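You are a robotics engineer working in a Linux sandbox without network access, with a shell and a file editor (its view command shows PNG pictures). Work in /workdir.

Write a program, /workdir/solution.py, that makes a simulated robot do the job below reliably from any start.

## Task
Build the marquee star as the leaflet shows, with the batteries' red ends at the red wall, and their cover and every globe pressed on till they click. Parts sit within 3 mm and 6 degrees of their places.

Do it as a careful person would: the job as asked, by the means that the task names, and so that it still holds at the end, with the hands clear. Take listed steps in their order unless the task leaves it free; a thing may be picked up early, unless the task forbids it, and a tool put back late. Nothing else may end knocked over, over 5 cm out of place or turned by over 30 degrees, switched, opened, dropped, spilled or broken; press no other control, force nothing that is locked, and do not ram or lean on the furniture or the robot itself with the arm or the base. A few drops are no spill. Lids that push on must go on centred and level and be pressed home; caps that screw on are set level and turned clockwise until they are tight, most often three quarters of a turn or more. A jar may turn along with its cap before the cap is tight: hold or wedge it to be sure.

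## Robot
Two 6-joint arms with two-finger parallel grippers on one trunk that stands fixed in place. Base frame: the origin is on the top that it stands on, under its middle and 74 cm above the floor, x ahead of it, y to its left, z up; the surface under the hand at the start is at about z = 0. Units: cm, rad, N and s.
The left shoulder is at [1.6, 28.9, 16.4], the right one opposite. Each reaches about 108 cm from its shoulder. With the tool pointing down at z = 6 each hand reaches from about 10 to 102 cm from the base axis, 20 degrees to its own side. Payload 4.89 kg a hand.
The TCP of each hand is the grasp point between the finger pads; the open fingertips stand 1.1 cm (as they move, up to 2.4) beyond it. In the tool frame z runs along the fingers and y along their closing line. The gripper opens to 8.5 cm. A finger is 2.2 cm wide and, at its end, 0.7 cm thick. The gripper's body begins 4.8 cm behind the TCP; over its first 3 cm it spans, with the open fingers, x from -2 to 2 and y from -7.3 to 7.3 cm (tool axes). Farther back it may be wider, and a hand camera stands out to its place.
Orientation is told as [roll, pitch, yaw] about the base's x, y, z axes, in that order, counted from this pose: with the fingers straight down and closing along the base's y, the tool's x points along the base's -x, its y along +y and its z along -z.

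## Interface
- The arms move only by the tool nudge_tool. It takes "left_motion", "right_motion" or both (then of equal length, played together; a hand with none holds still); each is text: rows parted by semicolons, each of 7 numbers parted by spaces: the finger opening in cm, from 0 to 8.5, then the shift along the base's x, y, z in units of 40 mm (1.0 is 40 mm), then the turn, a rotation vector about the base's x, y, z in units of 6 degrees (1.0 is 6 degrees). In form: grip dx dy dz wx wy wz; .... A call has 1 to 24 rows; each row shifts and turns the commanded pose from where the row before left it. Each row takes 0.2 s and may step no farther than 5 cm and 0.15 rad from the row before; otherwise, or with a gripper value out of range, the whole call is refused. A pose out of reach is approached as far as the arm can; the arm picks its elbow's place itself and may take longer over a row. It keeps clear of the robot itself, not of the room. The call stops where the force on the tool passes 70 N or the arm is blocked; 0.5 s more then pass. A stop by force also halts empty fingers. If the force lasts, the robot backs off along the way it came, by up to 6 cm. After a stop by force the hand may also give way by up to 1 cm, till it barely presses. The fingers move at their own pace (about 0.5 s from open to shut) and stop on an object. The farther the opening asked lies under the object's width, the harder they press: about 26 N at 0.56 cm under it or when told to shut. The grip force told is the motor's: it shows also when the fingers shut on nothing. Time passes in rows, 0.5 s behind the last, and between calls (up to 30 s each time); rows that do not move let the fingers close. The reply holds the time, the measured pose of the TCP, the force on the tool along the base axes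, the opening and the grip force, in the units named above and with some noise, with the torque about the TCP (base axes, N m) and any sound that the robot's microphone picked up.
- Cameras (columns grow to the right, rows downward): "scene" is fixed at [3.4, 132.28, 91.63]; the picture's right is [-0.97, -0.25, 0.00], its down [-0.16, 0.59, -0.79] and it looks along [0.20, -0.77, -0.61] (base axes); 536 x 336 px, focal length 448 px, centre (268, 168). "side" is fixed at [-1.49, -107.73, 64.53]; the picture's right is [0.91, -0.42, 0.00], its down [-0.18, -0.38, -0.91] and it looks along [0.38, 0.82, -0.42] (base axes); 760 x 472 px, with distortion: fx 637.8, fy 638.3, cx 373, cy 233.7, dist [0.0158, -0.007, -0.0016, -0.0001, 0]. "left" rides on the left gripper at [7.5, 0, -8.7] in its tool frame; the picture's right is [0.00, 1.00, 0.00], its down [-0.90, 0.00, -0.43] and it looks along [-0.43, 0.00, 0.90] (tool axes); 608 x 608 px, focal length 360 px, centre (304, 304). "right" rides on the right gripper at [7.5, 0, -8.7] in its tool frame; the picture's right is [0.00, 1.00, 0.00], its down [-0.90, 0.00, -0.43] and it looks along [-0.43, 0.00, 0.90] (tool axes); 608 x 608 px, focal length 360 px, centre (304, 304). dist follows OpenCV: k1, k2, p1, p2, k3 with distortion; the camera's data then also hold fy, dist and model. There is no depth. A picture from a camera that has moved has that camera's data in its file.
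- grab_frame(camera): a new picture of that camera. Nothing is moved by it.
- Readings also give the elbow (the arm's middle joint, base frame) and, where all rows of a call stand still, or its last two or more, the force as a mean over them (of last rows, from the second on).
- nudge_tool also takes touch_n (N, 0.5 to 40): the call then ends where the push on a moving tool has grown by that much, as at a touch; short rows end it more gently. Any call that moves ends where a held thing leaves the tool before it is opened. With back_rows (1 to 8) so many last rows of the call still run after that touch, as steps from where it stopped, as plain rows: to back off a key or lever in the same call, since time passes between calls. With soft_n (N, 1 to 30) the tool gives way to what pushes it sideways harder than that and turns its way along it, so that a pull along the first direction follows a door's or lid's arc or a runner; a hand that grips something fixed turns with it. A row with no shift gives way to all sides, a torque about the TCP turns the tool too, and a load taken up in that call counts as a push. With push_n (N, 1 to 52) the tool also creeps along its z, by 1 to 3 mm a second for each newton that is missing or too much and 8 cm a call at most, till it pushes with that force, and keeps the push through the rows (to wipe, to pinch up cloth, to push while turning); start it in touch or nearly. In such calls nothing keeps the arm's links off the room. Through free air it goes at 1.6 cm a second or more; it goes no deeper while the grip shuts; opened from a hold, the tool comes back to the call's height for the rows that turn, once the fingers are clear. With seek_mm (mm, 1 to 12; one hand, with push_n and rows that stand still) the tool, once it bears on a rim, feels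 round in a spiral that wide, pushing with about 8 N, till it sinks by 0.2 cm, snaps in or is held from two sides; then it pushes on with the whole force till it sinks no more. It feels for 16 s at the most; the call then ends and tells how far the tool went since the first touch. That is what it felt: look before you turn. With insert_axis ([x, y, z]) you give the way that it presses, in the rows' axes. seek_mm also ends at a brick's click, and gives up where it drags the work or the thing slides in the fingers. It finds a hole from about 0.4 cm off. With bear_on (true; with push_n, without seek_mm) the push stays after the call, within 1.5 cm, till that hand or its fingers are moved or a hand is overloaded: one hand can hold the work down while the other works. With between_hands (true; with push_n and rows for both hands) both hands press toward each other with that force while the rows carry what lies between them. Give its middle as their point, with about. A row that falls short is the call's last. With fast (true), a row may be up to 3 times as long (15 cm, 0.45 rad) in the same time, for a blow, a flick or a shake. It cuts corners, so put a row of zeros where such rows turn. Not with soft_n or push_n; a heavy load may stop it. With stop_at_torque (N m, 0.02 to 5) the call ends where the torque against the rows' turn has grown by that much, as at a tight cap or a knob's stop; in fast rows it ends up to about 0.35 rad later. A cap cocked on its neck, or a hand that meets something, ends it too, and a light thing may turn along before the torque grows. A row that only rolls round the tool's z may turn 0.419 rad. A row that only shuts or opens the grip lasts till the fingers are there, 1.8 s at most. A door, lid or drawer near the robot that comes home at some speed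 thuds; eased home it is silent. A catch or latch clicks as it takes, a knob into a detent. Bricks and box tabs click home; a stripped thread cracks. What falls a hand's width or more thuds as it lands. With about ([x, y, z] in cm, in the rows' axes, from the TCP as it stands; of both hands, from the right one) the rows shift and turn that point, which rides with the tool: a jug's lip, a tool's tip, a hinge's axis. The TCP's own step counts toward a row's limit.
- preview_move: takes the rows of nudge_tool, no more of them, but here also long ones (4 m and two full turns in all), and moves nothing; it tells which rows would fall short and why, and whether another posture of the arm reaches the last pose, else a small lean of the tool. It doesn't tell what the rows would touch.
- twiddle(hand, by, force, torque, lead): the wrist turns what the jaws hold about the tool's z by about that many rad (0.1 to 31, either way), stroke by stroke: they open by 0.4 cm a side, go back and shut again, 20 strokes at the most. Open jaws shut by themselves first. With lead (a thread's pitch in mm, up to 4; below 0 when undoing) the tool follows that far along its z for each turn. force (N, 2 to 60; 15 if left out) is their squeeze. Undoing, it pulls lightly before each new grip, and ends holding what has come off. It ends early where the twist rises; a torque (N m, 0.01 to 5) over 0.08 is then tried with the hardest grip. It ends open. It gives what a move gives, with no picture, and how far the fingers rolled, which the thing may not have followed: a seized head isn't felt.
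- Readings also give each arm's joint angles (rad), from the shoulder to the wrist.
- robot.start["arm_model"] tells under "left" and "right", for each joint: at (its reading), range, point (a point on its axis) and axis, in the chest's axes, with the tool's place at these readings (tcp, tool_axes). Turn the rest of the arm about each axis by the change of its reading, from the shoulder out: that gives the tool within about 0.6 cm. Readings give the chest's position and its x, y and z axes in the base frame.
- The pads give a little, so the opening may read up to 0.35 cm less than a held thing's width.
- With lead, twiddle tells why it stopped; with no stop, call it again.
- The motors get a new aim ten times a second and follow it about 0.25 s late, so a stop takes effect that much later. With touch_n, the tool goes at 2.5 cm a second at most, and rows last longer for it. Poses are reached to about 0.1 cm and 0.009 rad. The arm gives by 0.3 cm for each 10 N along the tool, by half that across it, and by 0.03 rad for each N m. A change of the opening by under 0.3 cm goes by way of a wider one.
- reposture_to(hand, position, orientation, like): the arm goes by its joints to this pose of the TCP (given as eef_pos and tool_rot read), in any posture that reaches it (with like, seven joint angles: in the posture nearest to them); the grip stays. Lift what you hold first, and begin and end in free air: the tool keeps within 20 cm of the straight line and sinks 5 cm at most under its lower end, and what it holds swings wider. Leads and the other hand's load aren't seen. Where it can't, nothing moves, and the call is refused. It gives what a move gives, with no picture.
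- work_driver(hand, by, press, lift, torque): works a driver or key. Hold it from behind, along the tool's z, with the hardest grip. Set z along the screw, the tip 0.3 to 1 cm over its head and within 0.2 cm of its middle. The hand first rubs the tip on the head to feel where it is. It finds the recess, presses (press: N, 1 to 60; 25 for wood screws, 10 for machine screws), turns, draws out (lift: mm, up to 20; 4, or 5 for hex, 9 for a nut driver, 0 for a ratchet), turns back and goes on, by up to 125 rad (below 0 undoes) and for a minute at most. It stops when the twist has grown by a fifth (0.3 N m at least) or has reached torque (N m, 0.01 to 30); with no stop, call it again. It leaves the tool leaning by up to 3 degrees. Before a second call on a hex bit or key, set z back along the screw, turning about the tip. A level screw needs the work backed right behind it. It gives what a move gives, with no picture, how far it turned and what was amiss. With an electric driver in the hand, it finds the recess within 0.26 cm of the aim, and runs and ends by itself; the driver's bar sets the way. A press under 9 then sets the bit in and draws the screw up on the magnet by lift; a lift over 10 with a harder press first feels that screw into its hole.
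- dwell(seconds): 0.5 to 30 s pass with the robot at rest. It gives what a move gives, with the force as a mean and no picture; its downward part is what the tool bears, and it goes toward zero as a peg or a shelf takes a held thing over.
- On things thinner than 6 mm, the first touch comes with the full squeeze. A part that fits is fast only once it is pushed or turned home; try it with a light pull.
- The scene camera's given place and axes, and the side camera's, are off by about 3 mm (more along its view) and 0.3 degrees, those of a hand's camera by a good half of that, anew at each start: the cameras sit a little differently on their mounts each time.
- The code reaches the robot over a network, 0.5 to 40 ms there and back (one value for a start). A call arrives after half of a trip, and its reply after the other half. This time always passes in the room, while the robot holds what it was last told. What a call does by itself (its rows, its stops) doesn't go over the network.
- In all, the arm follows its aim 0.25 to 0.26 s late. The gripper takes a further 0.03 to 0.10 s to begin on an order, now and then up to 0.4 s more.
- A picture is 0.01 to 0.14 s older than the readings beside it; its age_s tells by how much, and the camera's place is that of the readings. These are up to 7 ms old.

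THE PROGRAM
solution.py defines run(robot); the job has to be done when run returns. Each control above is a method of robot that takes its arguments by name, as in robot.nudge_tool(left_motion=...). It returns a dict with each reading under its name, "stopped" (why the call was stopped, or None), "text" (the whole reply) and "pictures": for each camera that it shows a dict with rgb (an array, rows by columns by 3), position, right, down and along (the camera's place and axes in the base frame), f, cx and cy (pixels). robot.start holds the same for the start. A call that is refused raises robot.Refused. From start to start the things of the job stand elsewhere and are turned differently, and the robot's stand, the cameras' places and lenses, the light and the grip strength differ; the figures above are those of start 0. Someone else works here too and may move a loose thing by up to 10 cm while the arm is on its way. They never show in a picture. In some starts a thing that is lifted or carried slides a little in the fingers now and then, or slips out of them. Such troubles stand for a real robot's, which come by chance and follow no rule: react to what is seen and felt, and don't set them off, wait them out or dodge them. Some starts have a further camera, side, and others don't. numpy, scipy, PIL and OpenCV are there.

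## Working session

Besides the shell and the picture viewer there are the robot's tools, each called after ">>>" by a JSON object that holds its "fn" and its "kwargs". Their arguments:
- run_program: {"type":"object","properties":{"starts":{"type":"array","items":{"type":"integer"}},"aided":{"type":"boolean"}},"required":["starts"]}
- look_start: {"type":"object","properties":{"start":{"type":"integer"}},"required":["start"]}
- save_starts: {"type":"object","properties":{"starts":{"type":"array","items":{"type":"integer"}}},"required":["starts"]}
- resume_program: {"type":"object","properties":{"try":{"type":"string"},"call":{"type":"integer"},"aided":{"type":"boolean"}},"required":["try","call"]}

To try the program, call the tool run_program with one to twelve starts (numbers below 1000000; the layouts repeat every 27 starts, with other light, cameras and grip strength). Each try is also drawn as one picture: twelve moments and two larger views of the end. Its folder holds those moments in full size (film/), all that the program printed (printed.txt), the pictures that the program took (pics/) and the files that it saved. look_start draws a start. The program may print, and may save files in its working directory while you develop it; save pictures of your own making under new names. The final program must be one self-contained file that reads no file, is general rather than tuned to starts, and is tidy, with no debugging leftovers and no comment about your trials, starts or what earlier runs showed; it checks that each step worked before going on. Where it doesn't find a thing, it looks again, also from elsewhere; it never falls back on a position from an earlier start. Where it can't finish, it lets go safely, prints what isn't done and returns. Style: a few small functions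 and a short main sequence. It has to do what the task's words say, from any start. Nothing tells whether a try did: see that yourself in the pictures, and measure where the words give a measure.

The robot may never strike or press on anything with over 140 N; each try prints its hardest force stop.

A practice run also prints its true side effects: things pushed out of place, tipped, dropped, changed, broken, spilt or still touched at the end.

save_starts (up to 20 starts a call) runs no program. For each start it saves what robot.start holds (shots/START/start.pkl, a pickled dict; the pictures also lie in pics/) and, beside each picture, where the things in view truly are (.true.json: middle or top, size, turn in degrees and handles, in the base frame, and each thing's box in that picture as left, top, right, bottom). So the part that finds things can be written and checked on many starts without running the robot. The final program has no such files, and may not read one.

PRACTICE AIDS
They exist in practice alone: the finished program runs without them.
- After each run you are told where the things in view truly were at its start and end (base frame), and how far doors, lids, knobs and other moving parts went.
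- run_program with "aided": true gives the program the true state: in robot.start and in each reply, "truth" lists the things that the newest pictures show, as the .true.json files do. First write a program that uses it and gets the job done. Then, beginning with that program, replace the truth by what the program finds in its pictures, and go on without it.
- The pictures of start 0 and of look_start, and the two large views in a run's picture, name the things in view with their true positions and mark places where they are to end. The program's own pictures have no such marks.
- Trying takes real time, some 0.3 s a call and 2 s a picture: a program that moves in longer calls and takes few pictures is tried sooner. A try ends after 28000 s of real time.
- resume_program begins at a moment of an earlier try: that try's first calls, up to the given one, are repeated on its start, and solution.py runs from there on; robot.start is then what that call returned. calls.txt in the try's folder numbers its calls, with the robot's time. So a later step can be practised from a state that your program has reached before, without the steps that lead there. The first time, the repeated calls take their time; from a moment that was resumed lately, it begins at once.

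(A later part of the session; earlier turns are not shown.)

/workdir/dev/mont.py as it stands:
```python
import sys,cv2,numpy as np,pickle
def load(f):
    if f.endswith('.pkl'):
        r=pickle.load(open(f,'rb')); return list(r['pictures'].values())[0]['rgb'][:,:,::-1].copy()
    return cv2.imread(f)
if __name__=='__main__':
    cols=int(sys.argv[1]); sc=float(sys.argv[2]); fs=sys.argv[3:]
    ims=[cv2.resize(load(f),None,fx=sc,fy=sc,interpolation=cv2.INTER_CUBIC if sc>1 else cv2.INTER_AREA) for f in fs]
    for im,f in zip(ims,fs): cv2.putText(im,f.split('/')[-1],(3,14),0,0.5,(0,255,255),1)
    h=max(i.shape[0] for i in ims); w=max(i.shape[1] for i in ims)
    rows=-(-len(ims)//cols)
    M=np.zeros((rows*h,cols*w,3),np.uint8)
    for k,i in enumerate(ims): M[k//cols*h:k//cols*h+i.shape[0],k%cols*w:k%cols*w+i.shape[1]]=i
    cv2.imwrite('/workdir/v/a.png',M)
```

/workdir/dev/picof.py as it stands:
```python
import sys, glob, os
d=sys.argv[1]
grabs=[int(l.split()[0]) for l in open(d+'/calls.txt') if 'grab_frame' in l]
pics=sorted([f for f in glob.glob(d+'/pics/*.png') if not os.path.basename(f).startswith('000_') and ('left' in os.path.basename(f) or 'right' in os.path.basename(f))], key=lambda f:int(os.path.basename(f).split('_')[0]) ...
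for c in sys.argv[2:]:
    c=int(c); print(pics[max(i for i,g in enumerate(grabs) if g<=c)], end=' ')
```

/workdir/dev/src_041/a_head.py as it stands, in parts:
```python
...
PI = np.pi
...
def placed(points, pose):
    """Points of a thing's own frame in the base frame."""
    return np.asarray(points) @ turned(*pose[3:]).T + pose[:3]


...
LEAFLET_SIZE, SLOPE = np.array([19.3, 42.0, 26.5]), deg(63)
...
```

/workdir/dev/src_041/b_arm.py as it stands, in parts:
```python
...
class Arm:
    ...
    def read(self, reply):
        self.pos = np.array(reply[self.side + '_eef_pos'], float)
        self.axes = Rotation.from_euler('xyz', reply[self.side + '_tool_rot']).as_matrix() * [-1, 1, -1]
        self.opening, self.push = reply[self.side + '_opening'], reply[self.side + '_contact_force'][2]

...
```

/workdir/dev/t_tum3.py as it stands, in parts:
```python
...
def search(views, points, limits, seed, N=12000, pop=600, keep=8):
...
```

View /workdir/v/a.png

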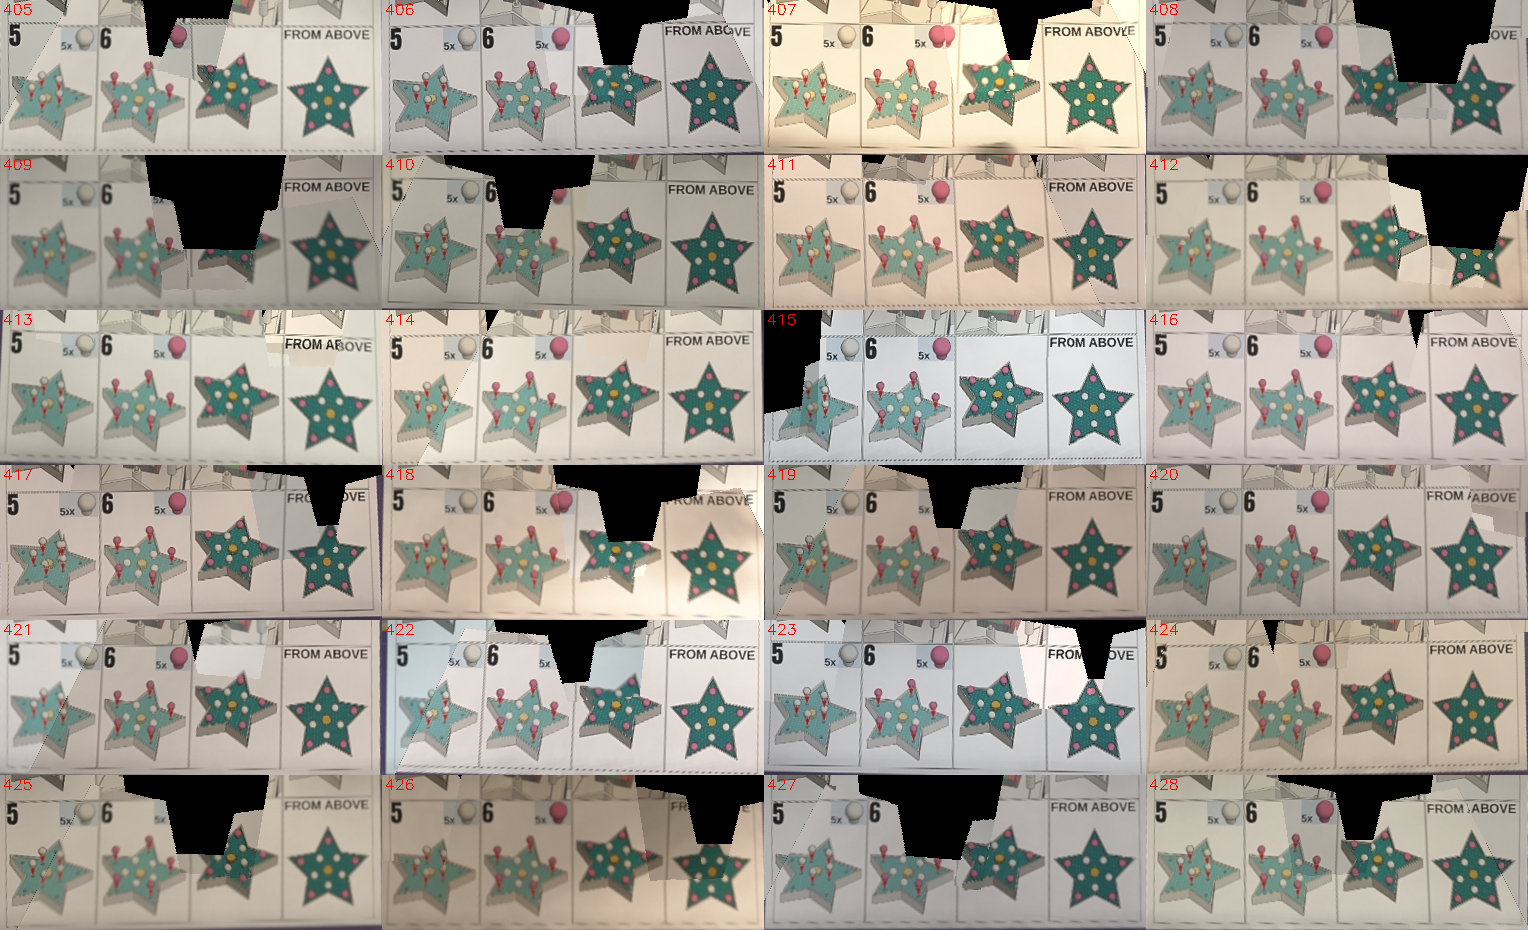

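>>> {"fn": "run_program", "kwargs": {"starts": [429,430,431,2702,54004,135010,270015,405013,540021,675016,810019,945007]}}

```text
start 429: the program ran to its end; ended at 868 s after 684 calls; force stops 0; side effects: none; picture: runs/043_start429/film.png
truly, at the start (base frame, cm): marquee star middle [35.6, 22.2, 2.4], turned -88.0 degrees; star face middle [44.3, 57.4, 0.9], turned 0.0 degrees; green battery middle [16.7, 12.5, 0.7], turned 24.0 degrees; green battery middle [56.0, 5.0, 0.7], turned -92.0 degrees; battery cover middle [12.6, -10.4, 0.5], turned -48.0 degrees; pink globe middle [31.5, 3.2, 1.6], turned 84.0 degrees; white globe middle [24.7, -13.4, 1.2], turned 58.0 degrees; pink globe middle [32.8, -16.5, 2.2], turned -90.0 degrees; white globe middle [32.8, -11.7, 2.2], turned -90.0 degrees; pink globe middle [47.8, 1.2, 1.6], turned 115.0 degrees; white globe middle [20.6, -25.5, 1.6], turned 143.0 degrees; pink globe middle [44.9, -11.7, 1.6], turned 97.0 degrees; white globe middle [50.5, -17.0, 1.6], turned 14.0 degrees; pink globe middle [28.5, -29.5, 1.6], turned 180.0 degrees; white globe middle [38.3, -11.7, 2.2], turned -90.0 degrees; star leaflet middle [68.9, 15.9, 13.3], turned -89.0 degrees
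truly, at the end (base frame, cm): marquee star middle [35.2, 22.1, 2.4], turned -88.0 degrees; star face middle [34.2, 23.4, 4.5], turned -16.0 degrees; green battery middle [35.1, 22.1, 1.7], turned -89.0 degrees; pink globe middle [44.1, 22.4, 5.6], turned 91.0 degrees; white globe middle [38.1, 19.2, 5.6], turned 50.0 degrees; pink globe middle [25.6, 15.7, 5.6], turned -43.0 degrees; white globe middle [28.6, 21.9, 5.6], turned -73.0 degrees; pink globe middle [36.6, 32.0, 5.6], turned 145.0 degrees; white globe middle [32.3, 17.1, 5.6], turned -171.0 degrees; pink globe middle [25.2, 27.8, 5.6], turned 141.0 degrees; white globe middle [37.9, 25.3, 5.6], turned 61.0 degrees; pink globe middle [37.3, 12.4, 5.6], turned -133.0 degrees; white globe middle [32.0, 27.0, 5.6], turned -58.0 degrees
The star is built.

start 430: the program ran to its end; ended at 911 s after 643 calls; force stops 0; side effects: none; picture: runs/043_start430/film.png
truly, at the start (base frame, cm): marquee star middle [32.1, 13.2, 2.4], turned -94.0 degrees; star face middle [28.4, 49.9, 0.9], turned -95.0 degrees; green battery middle [11.0, -6.9, 0.7], turned 41.0 degrees; green battery middle [41.0, -34.5, 0.7], turned 169.0 degrees; battery cover middle [24.3, -21.0, 0.5], turned 82.0 degrees; pink globe middle [28.7, -7.3, 1.2], turned 42.0 degrees; white globe middle [32.8, -11.9, 2.2], turned -90.0 degrees; pink globe middle [32.8, -21.5, 2.2], turned -90.0 degrees; white globe middle [32.8, -16.7, 2.2], turned -90.0 degrees; pink globe middle [44.2, -8.6, 1.6], turned 48.0 degrees; white globe middle [32.8, -26.3, 2.2], turned -90.0 degrees; pink globe middle [56.1, -8.3, 1.6], turned -102.0 degrees; white globe middle [48.3, -24.7, 1.6], turned 75.0 degrees; pink globe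 middle [49.6, -32.6, 1.6], turned 8.0 degrees; white globe middle [50.0, -9.1, 1.6], turned 73.0 degrees; star leaflet middle [63.9, 19.0, 13.3], turned -77.0 degrees
truly, at the end (base frame, cm): marquee star middle [31.8, 13.2, 2.4], turned -94.0 degrees; star face middle [30.7, 11.9, 4.5], turned -165.0 degrees; green battery middle [29.0, 13.3, 1.7], turned -93.0 degrees; green battery middle [31.7, 13.2, 1.7], turned -94.0 degrees; battery cover middle [30.3, 13.3, 3.0], turned 86.0 degrees; pink globe middle [32.9, 3.3, 5.6], turned -126.0 degrees; white globe middle [29.0, 18.3, 5.6], turned -78.0 degrees; pink globe middle [22.4, 19.8, 5.6], turned -49.0 degrees; white globe middle [28.4, 8.4, 5.6], turned -79.0 degrees; pink globe middle [40.6, 12.6, 5.6], turned 58.0 degrees; white globe middle [34.7, 16.0, 5.6], turned -79.0 degrees; pink globe middle [34.1, 22.8, 5.6], turned -61.0 degrees; white globe middle [34.4, 9.9, 5.6], turned 117.0 degrees; pink globe middle [21.7, 7.7, 5.6], turned 69.0 degrees; white globe middle [25.2, 13.6, 5.6], turned 99.0 degrees
The star is built.

start 431: the program ran to its end; ended at 852 s after 580 calls; force stops 0; side effects: none; picture: runs/043_start431/film.png
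truly, at the start (base frame, cm): marquee star middle [24.7, 16.7, 2.4], turned -89.0 degrees; star face middle [32.7, 50.7, 0.9], turned -7.0 degrees; green battery middle [41.5, -33.5, 0.7], turned -87.0 degrees; green battery middle [19.5, -14.0, 0.7], turned -54.0 degrees; battery cover middle [13.0, -3.7, 0.5], turned -62.0 degrees; pink globe middle [40.8, -7.8, 2.2], turned -84.0 degrees; white globe middle [41.4, -12.6, 2.2], turned -84.0 degrees; pink globe middle [16.4, -19.3, 1.6], turned 71.0 degrees; white globe middle [41.9, -17.3, 2.2], turned -84.0 degrees; pink globe middle [43.6, -2.7, 1.2], turned 64.0 degrees; white globe middle [42.9, -26.9, 2.2], turned -84.0 degrees; pink globe middle [46.8, -12.0, 2.2], turned -84.0 degrees; white globe middle [47.8, -21.5, 2.2], turned -84.0 degrees; pink globe middle [48.3, -26.3, 2.2], turned -84.0 degrees; white globe middle [47.3, -16.7, 2.2], turned -84.0 degrees; globe holder middle [44.6, -17.0, 0.6], turned -84.0 degrees
truly, at the end (base frame, cm): marquee star middle [24.2, 16.7, 2.4], turned -89.0 degrees; star face middle [23.2, 17.9, 4.5], turned -17.0 degrees; green battery middle [24.1, 16.7, 1.7], turned -89.0 degrees; green battery middle [21.4, 16.7, 1.7], turned -89.0 degrees; pink globe middle [33.1, 16.9, 5.6], turned -66.0 degrees; white globe middle [21.1, 21.6, 5.6], turned -82.0 degrees; white globe middle [17.6, 16.6, 5.6], turned -40.0 degrees; pink globe middle [26.1, 7.0, 5.6], turned 121.0 degrees; white globe middle [26.9, 19.8, 5.6], turned -22.0 degrees; pink globe middle [25.8, 26.5, 5.6], turned -40.0 degrees; white globe middle [27.0, 13.7, 5.6], turned -82.0 degrees; pink globe middle [14.5, 10.5, 5.6], turned -23.0 degrees; white globe middle [21.2, 11.7, 5.6], turned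 -83.0 degrees
The star is built.

start 2702: the program ran to its end; ended at 882 s after 619 calls; force stops 0; side effects: none; picture: runs/043_start2702/film.png
truly, at the start (base frame, cm): marquee star middle [36.3, 4.0, 2.4], turned 176.0 degrees; star face middle [32.3, 44.3, 0.9], turned 29.0 degrees; green battery middle [12.3, -27.2, 0.7], turned -139.0 degrees; green battery middle [5.4, -9.3, 0.7], turned 60.0 degrees; battery cover middle [22.8, -29.0, 0.5], turned -92.0 degrees; pink globe middle [28.8, -16.7, 1.6], turned 166.0 degrees; white globe middle [32.9, -21.9, 2.2], turned -90.0 degrees; pink globe middle [29.7, -33.4, 1.6], turned -95.0 degrees; white globe middle [32.9, -26.7, 2.2], turned -90.0 degrees; pink globe middle [38.5, -11.9, 1.2], turned -5.0 degrees; white globe middle [34.4, -44.3, 1.6], turned -147.0 degrees; pink globe middle [48.8, -18.7, 1.6], turned 43.0 degrees; white globe middle [38.4, -31.5, 2.2], turned -90.0 degrees; pink globe middle [38.4, -36.3, 2.2], turned -90.0 degrees; white globe middle [46.2, -31.1, 1.6], turned 157.0 degrees; star leaflet middle [64.7, 12.4, 13.3], turned -94.0 degrees
truly, at the end (base frame, cm): marquee star middle [36.3, 4.1, 2.4], turned 176.0 degrees; star face middle [37.2, 6.6, 4.5], turned -39.0 degrees; green battery middle [36.5, 6.9, 1.7], turned 176.0 degrees; battery cover middle [36.4, 5.6, 3.0], turned 176.0 degrees; pink globe middle [35.7, -4.7, 5.6], turned 176.0 degrees; white globe middle [41.4, 6.9, 5.6], turned -93.0 degrees; pink globe middle [46.0, 1.8, 5.6], turned -39.0 degrees; white globe middle [36.7, 10.7, 5.6], turned -49.0 degrees; pink globe middle [26.4, 3.0, 5.6], turned -6.0 degrees; white globe middle [39.2, 1.2, 5.6], turned -74.0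 degrees; pink globe middle [42.9, 13.5, 5.6], turned 68.0 degrees; white globe middle [31.5, 7.5, 5.6], turned 11.0 degrees; pink globe middle [30.9, 14.2, 5.6], turned -19.0 degrees; white globe middle [33.1, 1.5, 5.6], turned -160.0 degrees; globe holder middle [35.6, -26.7, 0.6], turned -90.0 degrees
The star is built.

start 54004: the program ran to its end; ended at 864 s after 733 calls; force stops 0; side effects: none; picture: runs/043_start54004/film.png
truly, at the start (base frame, cm): marquee star middle [37.1, 6.3, 2.4], turned -91.0 degrees; star face middle [33.1, 39.5, 0.9], turned 90.0 degrees; green battery middle [7.7, -11.2, 0.7], turned -6.0 degrees; green battery middle [15.6, -32.2, 0.7], turned -21.0 degrees; battery cover middle [23.8, -27.8, 0.5], turned -76.0 degrees; pink globe middle [32.1, -14.7, 2.2], turned -90.0 degrees; white globe middle [32.0, -19.5, 2.2], turned -90.0 degrees; pink globe middle [32.0, -29.1, 2.2], turned -90.0 degrees; white globe middle [32.0, -24.3, 2.2], turned -90.0 degrees; pink globe middle [37.6, -14.8, 2.2], turned -90.0 degrees; white globe middle [29.3, -40.2, 1.6], turned -23.0 degrees; pink globe middle [53.9, -11.7, 1.6], turned 166.0 degrees; white globe middle [52.5, -20.8, 1.6], turned 78.0 degrees; pink globe middle [50.2, -41.1, 1.6], turned 169.0 degrees; white globe middle [58.4, -21.7, 1.6], turned -14.0 degrees; star leaflet middle [68.7, 8.3, 13.3], turned -90.0 degrees
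truly, at the end (base frame, cm): marquee star middle [36.6, 6.2, 2.4], turned -91.0 degrees; star face middle [34.0, 7.1, 4.5], turned 53.0 degrees; green battery middle [36.5, 6.2, 1.7], turned -91.0 degrees; battery cover middle [35.1, 6.2, 3.0], turned -91.0 degrees; pink globe middle [45.4, 6.1, 5.6], turned -76.0 degrees; white globe middle [33.6, 11.2, 5.6], turned -91.0 degrees; pink globe middle [26.7, 0.3, 5.6], turned -46.0 degrees; white globe middle [39.4, 9.2, 5.6], turned -91.0 degrees; pink globe middle [38.5, 16.0, 5.6], turned -61.0 degrees; white globe middle [39.3, 3.1, 5.6], turned 56.0 degrees; pink globe middle [26.9, 12.4, 5.6], turned -150.0 degrees; white globe middle [29.9, 6.3, 5.6], turned 108.0 degrees; pink globe middle [38.2, -3.6, 5.6], turned -145.0 degrees; white globe middle [33.5, 1.3, 5.6], turned 30.0 degrees; globe holder middle [34.8, -24.4, 0.6], turned -90.0 degrees
The star is built.

start 135010: the program ran to its end; ended at 1100 s after 889 calls; force stops 0; side effects: none; picture: runs/043_start135010/film.png
truly, at the start (base frame, cm): marquee star middle [31.3, -5.1, 2.4], turned -94.0 degrees; star face middle [35.2, 29.4, 0.9], turned 15.0 degrees; green battery middle [15.3, -49.1, 0.7], turned -122.0 degrees; green battery middle [4.0, -27.0, 0.7], turned -16.0 degrees; battery cover middle [21.9, -39.5, 0.5], turned -180.0 degrees; pink globe middle [29.7, -23.8, 1.2], turned -148.0 degrees; white globe middle [32.8, -31.9, 2.2], turned -90.0 degrees; pink globe middle [32.8, -41.5, 2.2], turned -90.0 degrees; white globe middle [28.2, -41.4, 1.6], turned -126.0 degrees; pink globe middle [45.5, -26.8, 1.6], turned 157.0 degrees; white globe middle [34.4, -51.5, 1.2], turned -42.0 degrees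; pink globe middle [38.3, -31.9, 2.2], turned -90.0 degrees; white globe middle [54.1, -45.1, 1.6], turned -14.0 degrees; pink globe middle [26.4, -47.2, 1.6], turned 164.0 degrees; white globe middle [42.7, -39.3, 1.6], turned 135.0 degrees; star leaflet middle [63.8, -16.7, 13.3], turned -106.0 degrees
truly, at the end (base frame, cm): marquee star middle [31.1, -4.9, 2.4], turned -93.0 degrees; star face middle [30.9, -4.9, 4.5], turned -93.0 degrees; green battery middle [30.9, -4.9, 1.7], turned -93.0 degrees; green battery middle [28.2, -4.8, 1.7], turned -93.0 degrees; battery cover middle [29.6, -4.8, 3.0], turned -93.0 degrees; pink globe middle [32.2, -14.8, 5.6], turned 71.0 degrees; white globe middle [28.3, 0.2, 5.6], turned -48.0 degrees; pink globe middle [33.3, 4.8, 5.6], turned -33.0 degrees; white globe middle [27.7, -9.7, 5.6], turned -67.0 degrees; pink globe middle [21.6, 1.7, 5.6], turned -145.0 degrees; white globe middle [33.6, -8.1, 5.6], turned 14.0 degrees; pink globe middle [39.9, -5.4, 5.6], turned -85.0 degrees; white globe middle [24.4, -4.6, 5.6], turned 42.0 degrees; pink globe middle [20.9, -10.4, 5.6], turned -98.0 degrees; white globe middle [34.0, -2.0, 5.6], turned -168.0 degrees; globe holder middle [35.6, -36.7, 0.6], turned -90.0 degrees
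The star is built.

start 270015: the program ran to its end; ended at 1750 s after 1033 calls; force stops 0; side effects: none; picture: runs/043_start270015/film.png
truly, at the start (base frame, cm): marquee star middle [28.8, 20.4, 2.4], turned -91.0 degrees; star face middle [26.9, 53.6, 0.9], turned 176.0 degrees; green battery middle [10.4, 6.9, 0.7], turned 65.0 degrees; green battery middle [18.3, -30.6, 0.7], turned 24.0 degrees; battery cover middle [14.1, -19.8, 0.5], turned -70.0 degrees; pink globe middle [27.8, -2.1, 2.2], turned -90.0 degrees; white globe middle [24.0, -6.6, 1.2], turned -83.0 degrees; pink globe middle [27.8, -16.5, 2.2], turned -90.0 degrees; white globe middle [24.4, -11.9, 1.6], turned -100.0 degrees; pink globe middle [44.2, -3.1, 1.6], turned 88.0 degrees; white globe middle [30.6, -24.4, 1.6], turned -2.0 degrees; pink globe middle [50.8, -6.6, 1.6], turned 153.0 degrees; white globe middle [42.3, -8.6, 1.6], turned -11.0 degrees; pink globe middle [41.6, -24.6, 1.6], turned 111.0 degrees; white globe middle [33.3, -11.7, 2.2], turned -90.0 degrees; star leaflet middle [58.8, 29.6, 13.3], turned -80.0 degrees
truly, at the end (base frame, cm): marquee star middle [21.4, 13.4, 2.4], turned -136.0 degrees; star face middle [19.0, 14.7, 4.5], turned 80.0 degrees; green battery middle [19.5, 15.4, 1.7], turned -136.0 degrees; green battery middle [21.3, 13.5, 1.7], turned -137.0 degrees; battery cover middle [20.4, 14.4, 3.0], turned 44.0 degrees; pink globe middle [29.7, 18.9, 5.6], turned -19.0 degrees; white globe middle [25.5, 13.5, 5.6], turned 13.0 degrees; pink globe middle [19.0, 24.6, 5.6], turned -49.0 degrees; white globe middle [15.7, 12.2, 5.6], turned -61.0 degrees; pink globe middle [15.5, 5.4, 5.6], turned 102.0 degrees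; white globe middle [22.9, 19.0, 5.6], turned 39.0 degrees; pink globe middle [27.5, 7.0, 5.6], turned 174.0 degrees; white globe middle [21.1, 9.3, 5.6], turned -79.0 degrees; pink globe middle [10.3, 16.3, 5.6], turned 176.0 degrees; white globe middle [16.8, 18.2, 5.6], turned -49.0 degrees
Fitting a cover: the cover left the fingers.
Fitting a cover: the cover left the fingers.
Fitting a cover: the cover left the fingers.
Fitting a face: the face left the fingers.
The star is built.

start 405013: the program ran to its end; ended at 820 s after 586 calls; force stops 0; side effects: none; picture: runs/043_start405013/film.png
truly, at the start (base frame, cm): marquee star middle [35.1, 13.0, 2.4], turned -90.0 degrees; star face middle [32.3, 46.2, 0.9], turned -105.0 degrees; green battery middle [20.4, -28.2, 0.7], turned -9.0 degrees; green battery middle [47.3, -27.2, 0.7], turned -16.0 degrees; battery cover middle [15.9, -19.2, 0.5], turned -71.0 degrees; pink globe middle [32.8, -7.1, 2.2], turned -90.0 degrees; white globe middle [32.8, -11.9, 2.2], turned -90.0 degrees; pink globe middle [32.8, -21.5, 2.2], turned -90.0 degrees; white globe middle [32.8, -16.7, 2.2], turned -90.0 degrees; pink globe middle [45.4, -7.8, 1.6], turned -104.0 degrees; white globe middle [20.5, -34.3, 1.6], turned -170.0 degrees; pink globe middle [51.9, -9.6, 1.6], turned 72.0 degrees; white globe middle [38.3, -21.5, 2.2], turned -90.0 degrees; pink globe middle [53.6, -25.5, 1.6], turned -15.0 degrees; white globe middle [52.7, -19.0, 1.6], turned 116.0 degrees; star leaflet middle [66.8, 11.4, 13.3], turned -93.0 degrees
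truly, at the end (base frame, cm): marquee star middle [34.8, 13.1, 2.4], turned -90.0 degrees; star face middle [33.8, 11.7, 4.5], turned -162.0 degrees; green battery middle [34.7, 13.1, 1.7], turned -91.0 degrees; green battery middle [32.0, 13.1, 1.7], turned -90.0 degrees; battery cover middle [33.3, 13.1, 3.0], turned -91.0 degrees; pink globe middle [43.6, 13.1, 5.6], turned -75.0 degrees; white globe middle [31.7, 18.1, 5.6], turned -76.0 degrees; pink globe middle [25.0, 19.2, 5.6], turned -45.0 degrees; white globe middle [28.1, 13.1, 5.6], turned -74.0 degrees; pink globe middle [36.6, 22.9, 5.6], turned -75.0 degrees; white globe middle [37.5, 10.0, 5.6], turned -156.0 degrees; pink globe middle [25.0, 7.1, 5.6], turned 116.0 degrees; white globe middle [37.6, 16.2, 5.6], turned -61.0 degrees; pink globe middle [36.5, 3.3, 5.6], turned 30.0 degrees; white globe middle [31.7, 8.2, 5.6], turned 148.0 degrees
The star is built.

start 540021: the program ran to its end; ended at 1202 s after 799 calls; force stops 0; side effects: none; picture: runs/043_start540021/film.png
truly, at the start (base frame, cm): marquee star middle [35.1, 13.0, 2.4], turned -90.0 degrees; star face middle [34.6, 48.4, 0.9], turned -7.0 degrees; green battery middle [22.1, -28.1, 0.7], turned 84.0 degrees; green battery middle [13.2, -23.4, 0.7], turned -25.0 degrees; battery cover middle [21.8, -19.9, 0.5], turned -66.0 degrees; pink globe middle [31.6, -5.7, 2.2], turned -88.0 degrees; white globe middle [31.7, -10.5, 2.2], turned -88.0 degrees; pink globe middle [32.0, -20.1, 2.2], turned -88.0 degrees; white globe middle [31.9, -15.3, 2.2], turned -88.0 degrees; pink globe middle [45.4, -6.4, 1.6], turned 106.0 degrees; white globe middle [33.0, -28.0, 1.6], turned 108.0 degrees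; pink globe middle [37.2, -10.3, 2.2], turned -88.0 degrees; white globe middle [56.4, -25.1, 1.6], turned -91.0 degrees; pink globe middle [29.9, -34.5, 1.6], turned -146.0 degrees; white globe middle [52.6, -6.3, 1.6], turned -159.0 degrees; star leaflet middle [66.1, 20.6, 13.3], turned -92.0 degrees
truly, at the end (base frame, cm): marquee star middle [35.1, 13.2, 2.4], turned -90.0 degrees; star face middle [34.0, 14.4, 4.5], turned -18.0 degrees; green battery middle [32.2, 13.2, 1.7], turned -90.0 degrees; green battery middle [34.9, 13.2, 1.7], turned -90.0 degrees; battery cover middle [33.6, 13.2, 3.0], turned -90.0 degrees; pink globe middle [43.9, 13.1, 5.6], turned -73.0 degrees; white globe middle [28.4, 13.2, 5.6], turned -75.0 degrees; pink globe middle [25.2, 7.1, 5.6], turned -46.0 degrees; white globe middle [31.9, 8.2, 5.6], turned -89.0 degrees; pink globe middle [36.8, 22.9, 5.6], turned 136.0 degrees; white globe middle [37.8, 16.2, 5.6], turned 152.0 degrees; pink globe middle [25.3, 19.3, 5.6], turned -59.0 degrees; white globe middle [37.8, 10.1, 5.6], turned -48.0 degrees; pink globe middle [36.7, 3.4, 5.6], turned -92.0 degrees; white globe middle [32.0, 18.1, 5.6], turned -134.0 degrees
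Fitting a battery: the battery left the fingers.
Fitting a battery: the right hand was stopped on its way.
Fitting a face: the face left the fingers.
Fitting a face: the fingers missed the face.
The star is built.

start 675016: the program ran to its end; ended at 961 s after 789 calls; force stops 0; side effects: none; picture: runs/043_start675016/film.png
truly, at the start (base frame, cm): marquee star middle [34.2, 3.2, 2.4], turned -88.0 degrees; star face middle [31.2, 45.0, 0.9], turned -102.0 degrees; green battery middle [41.7, -22.3, 0.7], turned -157.0 degrees; green battery middle [12.0, 12.5, 0.7], turned 141.0 degrees; battery cover middle [0.9, -24.2, 0.5], turned 31.0 degrees; pink globe middle [28.8, -18.2, 2.2], turned -92.0 degrees; white globe middle [6.4, -12.9, 1.6], turned 99.0 degrees; pink globe middle [14.7, -33.8, 1.6], turned -161.0 degrees; white globe middle [9.1, -19.9, 1.6], turned -6.0 degrees; pink globe middle [34.3, -18.5, 2.2], turned -92.0 degrees; white globe middle [21.2, -41.6, 1.6], turned 38.0 degrees; pink globe middle [34.1, -23.3, 2.2], turned -92.0 degrees; white globe middle [33.8, -32.8, 2.2], turned -92.0 degrees; pink globe middle [31.0, -42.7, 1.2], turned -170.0 degrees; white globe middle [33.9, -28.1, 2.2], turned -92.0 degrees; star leaflet middle [62.1, 6.1, 13.3], turned -90.0 degrees
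truly, at the end (base frame, cm): marquee star middle [33.7, 3.2, 2.4], turned -88.0 degrees; star face middle [31.3, 2.4, 4.5], turned 128.0 degrees; green battery middle [30.9, 3.1, 1.7], turned -88.0 degrees; green battery middle [33.6, 3.2, 1.7], turned -87.0 degrees; battery cover middle [32.3, 3.2, 3.0], turned 92.0 degrees; pink globe middle [42.6, 3.6, 5.6], turned -74.0 degrees; white globe middle [30.5, 8.0, 5.6], turned 87.0 degrees; pink globe middle [24.2, -3.2, 5.6], turned -140.0 degrees; white globe middle [30.9, -1.8, 5.6], turned 6.0 degrees; pink globe middle [35.0, 13.1, 5.6], turned -89.0 degrees; white globe middle [36.6, 0.3, 5.6], turned 75.0 degrees; pink globe middle [23.7, 8.9, 5.6], turned -45.0 degrees; white globe middle [36.3, 6.4, 5.6], turned 1.0 degrees; pink globe middle [35.8, -6.5, 5.6], turned -71.0 degrees; white globe middle [27.1, 3.0, 5.6], turned -89.0 degrees; globe holder middle [31.2, -27.9, 0.6], turned -92.0 degrees
The star is built.

start 810019: the program ran to its end; ended at 966 s after 660 calls; force stops 0; side effects: none; picture: runs/043_start810019/film.png
truly, at the start (base frame, cm): marquee star middle [22.1, 11.5, 2.4], turned 0.0 degrees; star face middle [44.3, 48.4, 0.9], turned -171.0 degrees; green battery middle [39.9, 9.7, 0.7], turned 105.0 degrees; green battery middle [30.3, -38.0, 0.7], turned 90.0 degrees; battery cover middle [16.8, -28.5, 0.5], turned 109.0 degrees; pink globe middle [40.7, 0.2, 1.6], turned 11.0 degrees; white globe middle [32.8, -16.9, 2.2], turned -90.0 degrees; pink globe middle [32.8, -26.5, 2.2], turned -90.0 degrees; white globe middle [14.5, -17.2, 1.6], turned 32.0 degrees; pink globe middle [45.1, -6.7, 1.6], turned -77.0 degrees; white globe middle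 [26.8, -26.7, 1.6], turned 57.0 degrees; pink globe middle [43.6, -21.2, 1.6], turned 3.0 degrees; white globe middle [38.3, -26.5, 2.2], turned -90.0 degrees; pink globe middle [50.5, -31.2, 1.6], turned -2.0 degrees; white globe middle [38.3, -21.7, 2.2], turned -90.0 degrees; star leaflet middle [61.2, -2.1, 13.3], turned -99.0 degrees
truly, at the end (base frame, cm): marquee star middle [22.0, 11.2, 2.4], turned 0.0 degrees; star face middle [20.7, 10.2, 4.5], turned 72.0 degrees; green battery middle [22.0, 8.4, 1.7], turned 0.0 degrees; green battery middle [22.0, 11.1, 1.7], turned 0.0 degrees; battery cover middle [22.0, 9.8, 3.0], turned 0.0 degrees; pink globe middle [22.1, 20.1, 5.6], turned 45.0 degrees; white globe middle [22.0, 4.6, 5.6], turned -46.0 degrees; pink globe middle [28.1, 1.4, 5.6], turned -46.0 degrees; white globe middle [17.1, 8.2, 5.6], turned 46.0 degrees; pink globe middle [12.3, 13.0, 5.6], turned -30.0 degrees; white globe middle [25.1, 14.0, 5.6], turned 116.0 degrees; pink globe middle [16.0, 1.4, 5.6], turned 46.0 degrees; white globe middle [19.0, 14.0, 5.6], turned -75.0 degrees; pink globe middle [31.8, 12.9, 5.6], turned 42.0 degrees; white globe middle [27.0, 8.1, 5.6], turned -45.0 degrees
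Fitting a battery: the battery left the fingers.
The star is built.

start 945007: the program ran to its end; ended at 923 s after 625 calls; force stops 0; side effects: none; picture: runs/043_start945007/film.png
truly, at the start (base frame, cm): marquee star middle [37.9, 14.0, 2.4], turned 7.0 degrees; star face middle [37.0, 52.7, 0.9], turned 5.0 degrees; green battery middle [8.8, -16.0, 0.7], turned -124.0 degrees; green battery middle [12.7, 10.0, 0.7], turned -84.0 degrees; battery cover middle [21.7, -25.7, 0.5], turned -151.0 degrees; pink globe middle [25.9, -5.0, 2.2], turned -53.0 degrees; white globe middle [19.7, -16.6, 1.6], turned -161.0 degrees; pink globe middle [35.3, -21.3, 2.2], turned -84.0 degrees; white globe middle [34.9, -16.6, 2.2], turned -84.0 degrees; pink globe middle [39.4, -6.5, 2.2], turned -84.0 degrees; white globe middle [31.7, -38.5, 1.6], turned -37.0 degrees; pink globe middle [43.4, -11.0, 1.6], turned 61.0 degrees; white globe middle [40.8, -20.8, 2.2], turned -84.0 degrees; pink globe middle [50.7, -25.2, 1.6], turned -134.0 degrees; white globe middle [40.3, -16.0, 2.2], turned -84.0 degrees; star leaflet middle [67.5, 18.9, 13.3], turned -85.0 degrees
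truly, at the end (base frame, cm): marquee star middle [38.1, 13.7, 2.4], turned 8.0 degrees; star face middle [39.5, 12.7, 4.5], turned -64.0 degrees; green battery middle [38.1, 13.6, 1.7], turned 8.0 degrees; green battery middle [38.5, 10.9, 1.7], turned 8.0 degrees; battery cover middle [38.3, 12.2, 3.0], turned -173.0 degrees; pink globe middle [33.4, 3.2, 5.6], turned -62.0 degrees; white globe middle [40.7, 16.8, 5.6], turned -139.0 degrees; pink globe middle [45.4, 4.8, 5.6], turned -62.0 degrees; white globe middle [33.6, 10.0, 5.6], turned -91.0 degrees; pink globe middle [28.1, 14.1, 5.6], turned -61.0 degrees; white globe middle [34.7, 16.0, 5.6], turned 43.0 degrees; pink globe middle [36.9, 22.4, 5.6], turned 83.0 degrees; white globe middle [43.4, 11.3, 5.6], turned -64.0 degrees; pink globe middle [47.6, 16.7, 5.6], turned -97.0 degrees; white globe middle [39.0, 7.1, 5.6], turned -106.0 degrees
Fitting a battery: the fingers missed the battery.
The star is built.
```

View /workdir/runs/043_start270015/film.png

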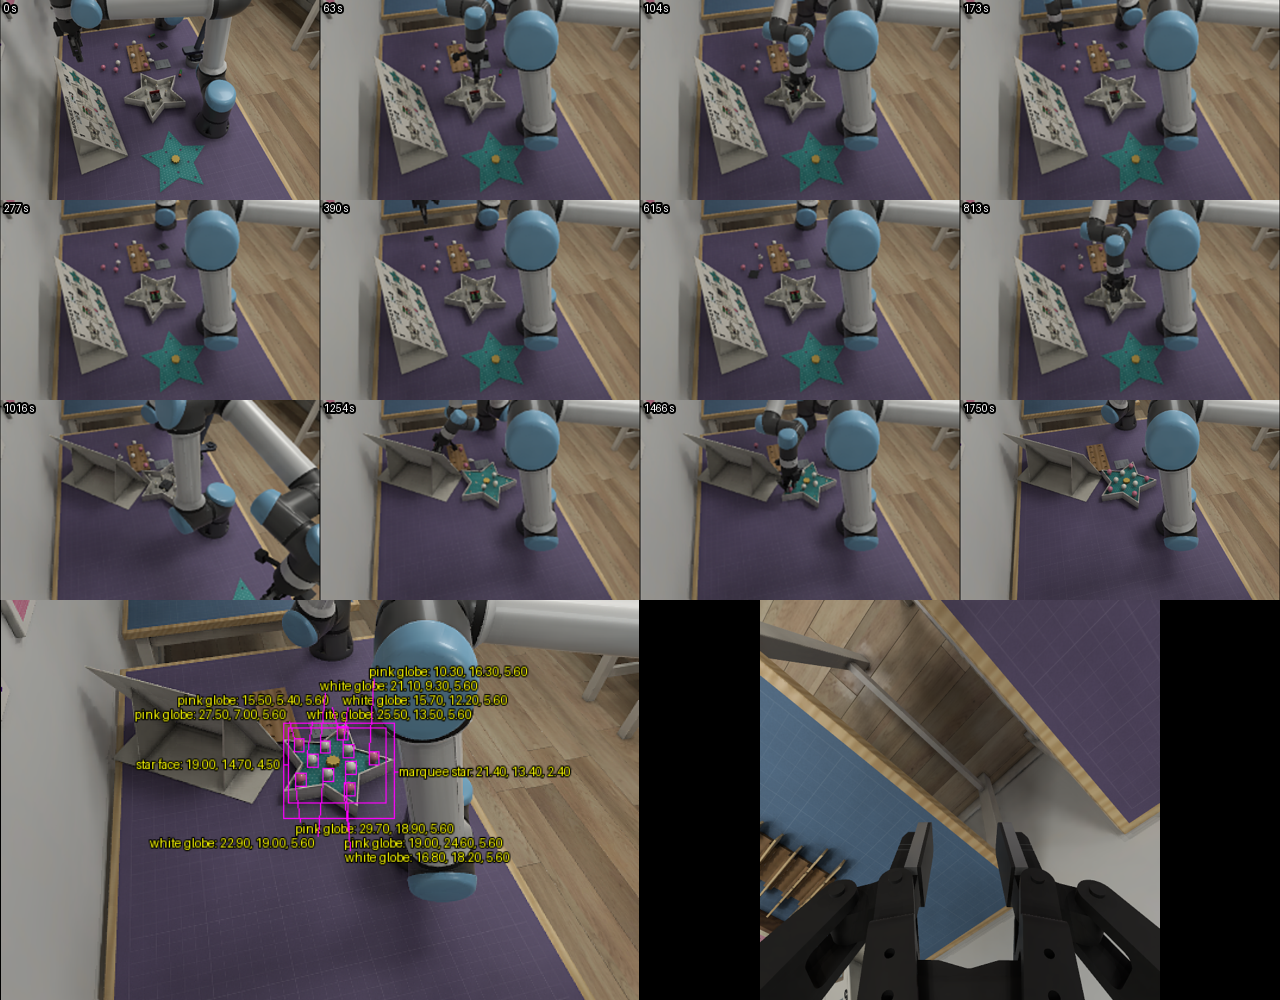

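```bash
cd /workdir; cp solution.py dev/final_043.py; ls runs/043_start540021; sed -n '50,53p' runs/043_start540021/calls.txt | cut -c1-260; for d in runs/043_*; do grep -iE "leant|blocked|stop" $d/calls.txt | grep -v touch_n | cut -c1-220 | sed "s|^|$d |"; done | head -20; grep grab_frame runs/043_start270015/calls.txt | awk '{printf "%s ", $1}'
```

```text
calls.txt
film
film.png
pics
printed.txt
solution.py
50 75.7 s preview_move
51 75.7 s preview_move
52 75.7 s preview_move
53 75.8 s preview_move
4 7 10 13 18 21 24 27 30 33 36 39 42 45 55 88 105 114 150 169 172 175 178 183 186 189 192 195 198 201 205 209 212 215 218 239 255 258 261 264 269 272 275 278 281 284 287 291 295 298 301 305 308 311 314 330 333 336 339 344 347 350 353 356 359 362 366 370 373 376 384 387 390 407 418 448 451 454 467 492 501 506 509 512 515 518 522 526 529 532 535 538 541 544 547 550 555 565 590 600 624 633 657 666 690 706 721 730 753 769 786 795 819 828 853 862 886 895 920 937 946 969 986 1001 1010 
```

```bash
cd /workdir && awk '$1>=440 && $1<=512' runs/043_start270015/calls.txt | grep -v preview | cut -c1-110 | tr '\n' ';'; ls runs/043_start270015/film; python dev/mont.py 4 0.6 $(python dev/picof.py runs/043_start270015 448 451 454 467 492 501 506 509); for f in $(python dev/picof.py runs/043_start270015 448 451 454 467 492 501 506 509); do python -c "
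import json,sys; p=json.load(open('$f'[:-4]+'.json')); print('$f'[-14:], p['position'], p['along'])"; done
```

```text
440 814.9 s nudge_tool;441 816.5 s nudge_tool;442 821.8 s nudge_tool;443 824.5 s nudge_tool;445 829.9 s nudge_tool;446 835.2 s nudge_tool;447 836.9 s nudge_tool;448 836.9 s grab_frame;450 841.8 s nudge_tool;451 841.8 s grab_frame;453 846.4 s nudge_tool;454 846.5 s grab_frame;466 852.5 s nudge_tool;467 852.5 s grab_frame;479 854.4 s nudge_tool;480 863.5 s nudge_tool;481 865.8 s nudge_tool;482 867.2 s nudge_tool;483 869.8 s nudge_tool;485 873.5 s nudge_tool;486 876.8 s nudge_tool;487 880.3 s nudge_tool;488 881.8 s nudge_tool;489 883.7 s nudge_tool;491 885.5 s nudge_tool;492 885.5 s grab_frame;494 887.3 s nudge_tool;495 896.4 s nudge_tool;496 898.5 s nudge_tool;497 900.2 s nudge_tool;498 902.1 s nudge_tool;500 907.3 s nudge_tool;501 907.3 s grab_frame;502 913.9 s nudge_tool;504 920.0 s nudge_tool;505 922.3 s nudge_tool;506 922.3 s grab_frame;508 925.8 s nudge_tool;509 925.8 s grab_frame;511 930.7 s nudge_tool;512 930.7 s grab_frame;00_0s.png
01_63s.png
02_104s.png
03_173s.png
04_277s.png
05_390s.png
06_615s.png
07_813s.png
08_1016s.png
09_1254s.png
10_1466s.png
11_1750s.png
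s/497_left.png [30.92, 27.29, 28.65] [-0.2092, -0.3754, -0.903]
s/500_left.png [20.22, 23.19, 22.89] [0.4029, -0.1413, -0.9043]
s/503_left.png [27.36, 13.29, 25.78] [-0.0045, 0.4249, -0.9052]
s/516_left.png [27.22, 55.71, 33.87] [0.1158, 0.1322, -0.9845]
s/542_left.png [39.04, 59.65, 33.3] [0.284, 0.3167, -0.905]
s/551_left.png [19.91, 20.28, 20.8] [0.4378, -0.0066, -0.899]
s/557_left.png [44.52, 19.67, 40.71] [0.4102, 0.1226, -0.9037]
s/560_left.png [35.28, 20.89, 42.48] [0.1761, 0.0399, -0.9836]
```

View /workdir/v/a.png

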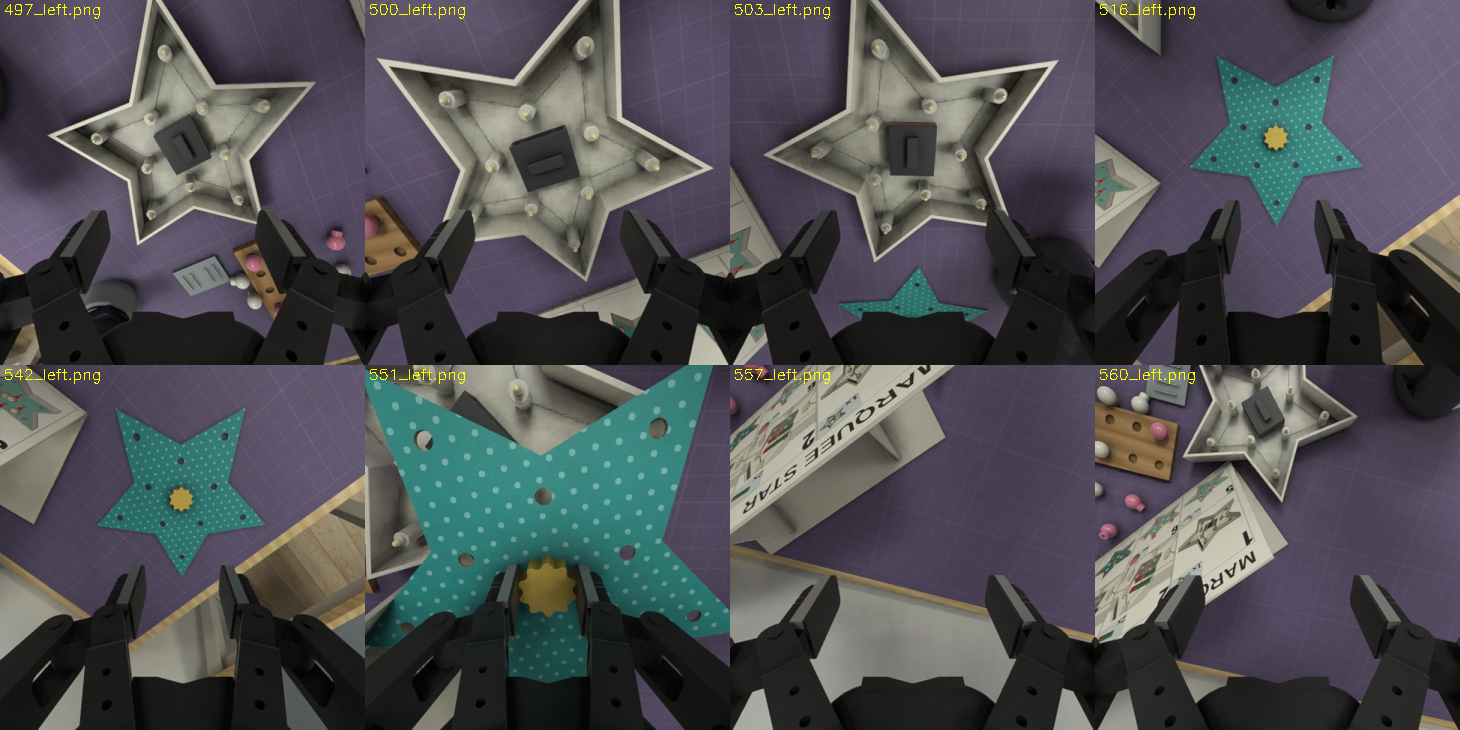

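```bash
cd /workdir && cat > dev/t_moved.py <<'EOF'
# how far the leaflet moved between a run's first and last film frame (features on its face)
exec(open('/workdir/dev/rv.py').read())
poses = {}
for t in sorted(glob.glob('/workdir/runs/0[2-9]*/trace.txt')):
    m = re.search(r'leaflet \[(.*?)\]', open(t).read())
    if m and len(m.group(1).split()) == 5: poses[int(t.split('start')[1].split('/')[0]) % 27] = np.array(m.group(1).split(), float) * [1, 1, 1, PI / 180, 1]
def moved(d):
    fs = sorted(glob.glob(d + '/film/*.png')); a, b = (cv2.imread(f, 0) for f in (fs[0], fs[-1]))
    c = json.load(open(d + '/pics/000_scene.json')); k = a.shape[1] / cv2.imread(d + '/pics/000_scene.png').shape[1]
    P = placed([[s * np.cos(SLOPE), y, s * np.sin(SLOPE)] for s, y in ((0, -21), (0, 21), (29, 21), (29, -21))] + [[19, -21, 0], [19, 21, 0]], poses[int(d.split('start')[1]) % 27])
    q = (P - c['position']) @ np.array([c['right'], c['down'], c['along']]).T
    px = ([c['cx'], c['cy']] + c['f'] * q[:, :2] / q[:, 2:]) * k
    m = cv2.fillConvexPoly(np.zeros_like(a), cv2.convexHull(np.int32(px)), 255)
    p = cv2.goodFeaturesToTrack(a, 80, 0.03, 4, mask=m)
    if p is None: return None
    n, st, err = cv2.calcOpticalFlowPyrLK(a, b, p, None, winSize=(13, 13), maxLevel=2)
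    return np.percentile(np.linalg.norm(n - p, axis=2), [25, 50, 75]) * q[:, 2].mean() / c['f'] / k
if __name__ == '__main__':
    n = 0
    for d in sys.argv[1:]:
        r = moved(d); n += 1
        if r is None or r[1] > 0.15: print(d[5:], 'layout', int(d.split('start')[1]) % 27, r)
    print(n, 'runs')
EOF
python dev/t_moved.py runs/0{27,28,29,32,33,36,41,42,43}_*; grep -hE "put the face down" runs/0{27,28,29,32,33,41,42}_*/trace.txt -H | cut -c6-130
```

```text
027_start84/trace.txt: 219  339   choose put the face down cost 0.01 [35.19 50.21  3.01 48.   15.  ] clear 9.00 [35.  50.   0
028_start106/trace.txt: 199  311   choose put the face down cost 0.00 [34.19 53.21  3.01 48.   15.  ] clear 9.00 [34.  53.   
029_start59/trace.txt: 231  368   choose put the face down cost 0.80 [40.16 41.07  2.61 24.   15.  ] clear 9.00 [40.  41.   0
029_start78/trace.txt: 212  380   choose put the face down cost 0.76 [37.06 58.    2.63 47.77  0.  ] clear 9.00 [37.  58.   0
032_start205/trace.txt: 280  511   choose put the face down cost 0.79 [50.26 47.12  3.01 24.   15.  ] clear 9.00 [50.  47.   
033_start214/trace.txt: 273  477   choose put the face down cost 0.67 [40.19 56.21  3.01 48.   15.  ] clear 9.00 [40.  56.   
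033_start219/trace.txt: 277  496   choose put the face down cost 0.80 [39.19 51.21  3.01 48.   15.  ] clear 9.00 [39.  51.   
033_start221/trace.txt: 230  376   choose put the face down cost 0.80 [40.26 41.12  3.01 24.   15.  ] clear 9.00 [40.  41.   
041_start408/trace.txt: 222  311   choose put the face down cost 0.80 [39.19 51.21  3.01 48.   15.    0.  ] clear 9.00 [39.  
041_start410/trace.txt: 231  340   choose put the face down cost 0.80 [40.26 41.12  3.01 24.   15.    0.  ] clear 9.00 [40.  
042_start421/trace.txt: 227  333   choose put the face down cost 0.79 [50.26 47.12  3.01 24.   15.    0.  ] clear 8.58 [50.  Traceback (most recent call last):
  File "/workdir/dev/t_moved.py", line 21, in <module>
    r = moved(d); n += 1
  File "/workdir/dev/t_moved.py", line 8, in moved
    fs = sorted(glob.glob(d + '/film/*.png')); a, b = (cv2.imread(f, 0) for f in (fs[0], fs[-1]))
                                                                                  ~~^^^
IndexError: list index out of range
```

```bash
cd /workdir && python dev/t_moved.py $(ls -d runs/0{27,28,29,32,33,36,41,42,43}_*/film/00_* 2>/dev/null | sed 's|/film/.*||'); ls -d runs/*/film/00_* | cut -c6-8 | uniq -c | tr '\n' ' '; ls runs/027_start84; ls runs/*/film.png | wc -l; df -h . | tail -1; sed -n '/STEP 3/,/STEP 4/p' runs/042_start420/trace.txt | grep -E "choose|rim" | cut -c1-170
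```

```text
041_start408 layout 3 [ 0.13  9.61 12.66]
042_start417 layout 12 [ 0.05  5.85 14.17]
042_start421 layout 16 [17.96 29.3  53.25]
042_start423 layout 18 [ 0.02  1.62 25.79]
042_start427 layout 22 [ 8.51 15.62 24.3 ]
043_start270015 layout 15 [22.5  28.65 38.73]
043_start810019 layout 19 [ 6.37 17.44 33.44]
36 runs
      1 037       1 038       4 039       4 040      12 041      12 042      12 043 calls.txt
film.png
free_1.png
held_055.pkl
held_118.pkl
held_157.pkl
held_236.pkl
printed.txt
solution.py
trace.txt
184
/dev/vda        252G  4.4G   77G   6% /
 221  344   rim 3 [27.02 20.7   4.72 -0.63  0.  ] moved [ 0.02 -0.3  -0.63] q0.98 [-0.19 -0.01  0.12 -0.11 -0.04 -0.08]
 222  344   choose grip a face cost 0.71 [27.01 55.22  2.9  50.22  0.    0.  ] clear 9.00 [27.01 55.22  0.5  50.22  0.  ] q1.00 ready
 226  350   choose grip a face cost 0.11 [ 27.06  55.01   2.79 122.16   0.     0.  ] clear 9.00 [27.06 55.01  0.39 50.16  0.  ] q1.00 ready
 235  376   rim 1 [27.04 20.68  4.72 -0.65  0.  ] moved [ 0.02 -0.02 -0.02] q1.00
```

```bash
cd /workdir && python - <<'EOF'
import cv2, glob, numpy as np
T = []
for d in '041_start408 042_start417 042_start421 042_start423 042_start427 043_start810019'.split():
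    fs = sorted(glob.glob(f'runs/{d}/film/*.png'))
    T.append(cv2.putText(np.hstack([cv2.resize(cv2.imread(f), (380, 238)) for f in (fs[0], fs[-1])]), d[9:], (2, 230), 0, 0.6, (0, 255, 255), 2))
cv2.imwrite('v/a.png', np.vstack([np.hstack(T[i:i + 2]) for i in (0, 2, 4)]))
EOF
```

```text
(no output)
```

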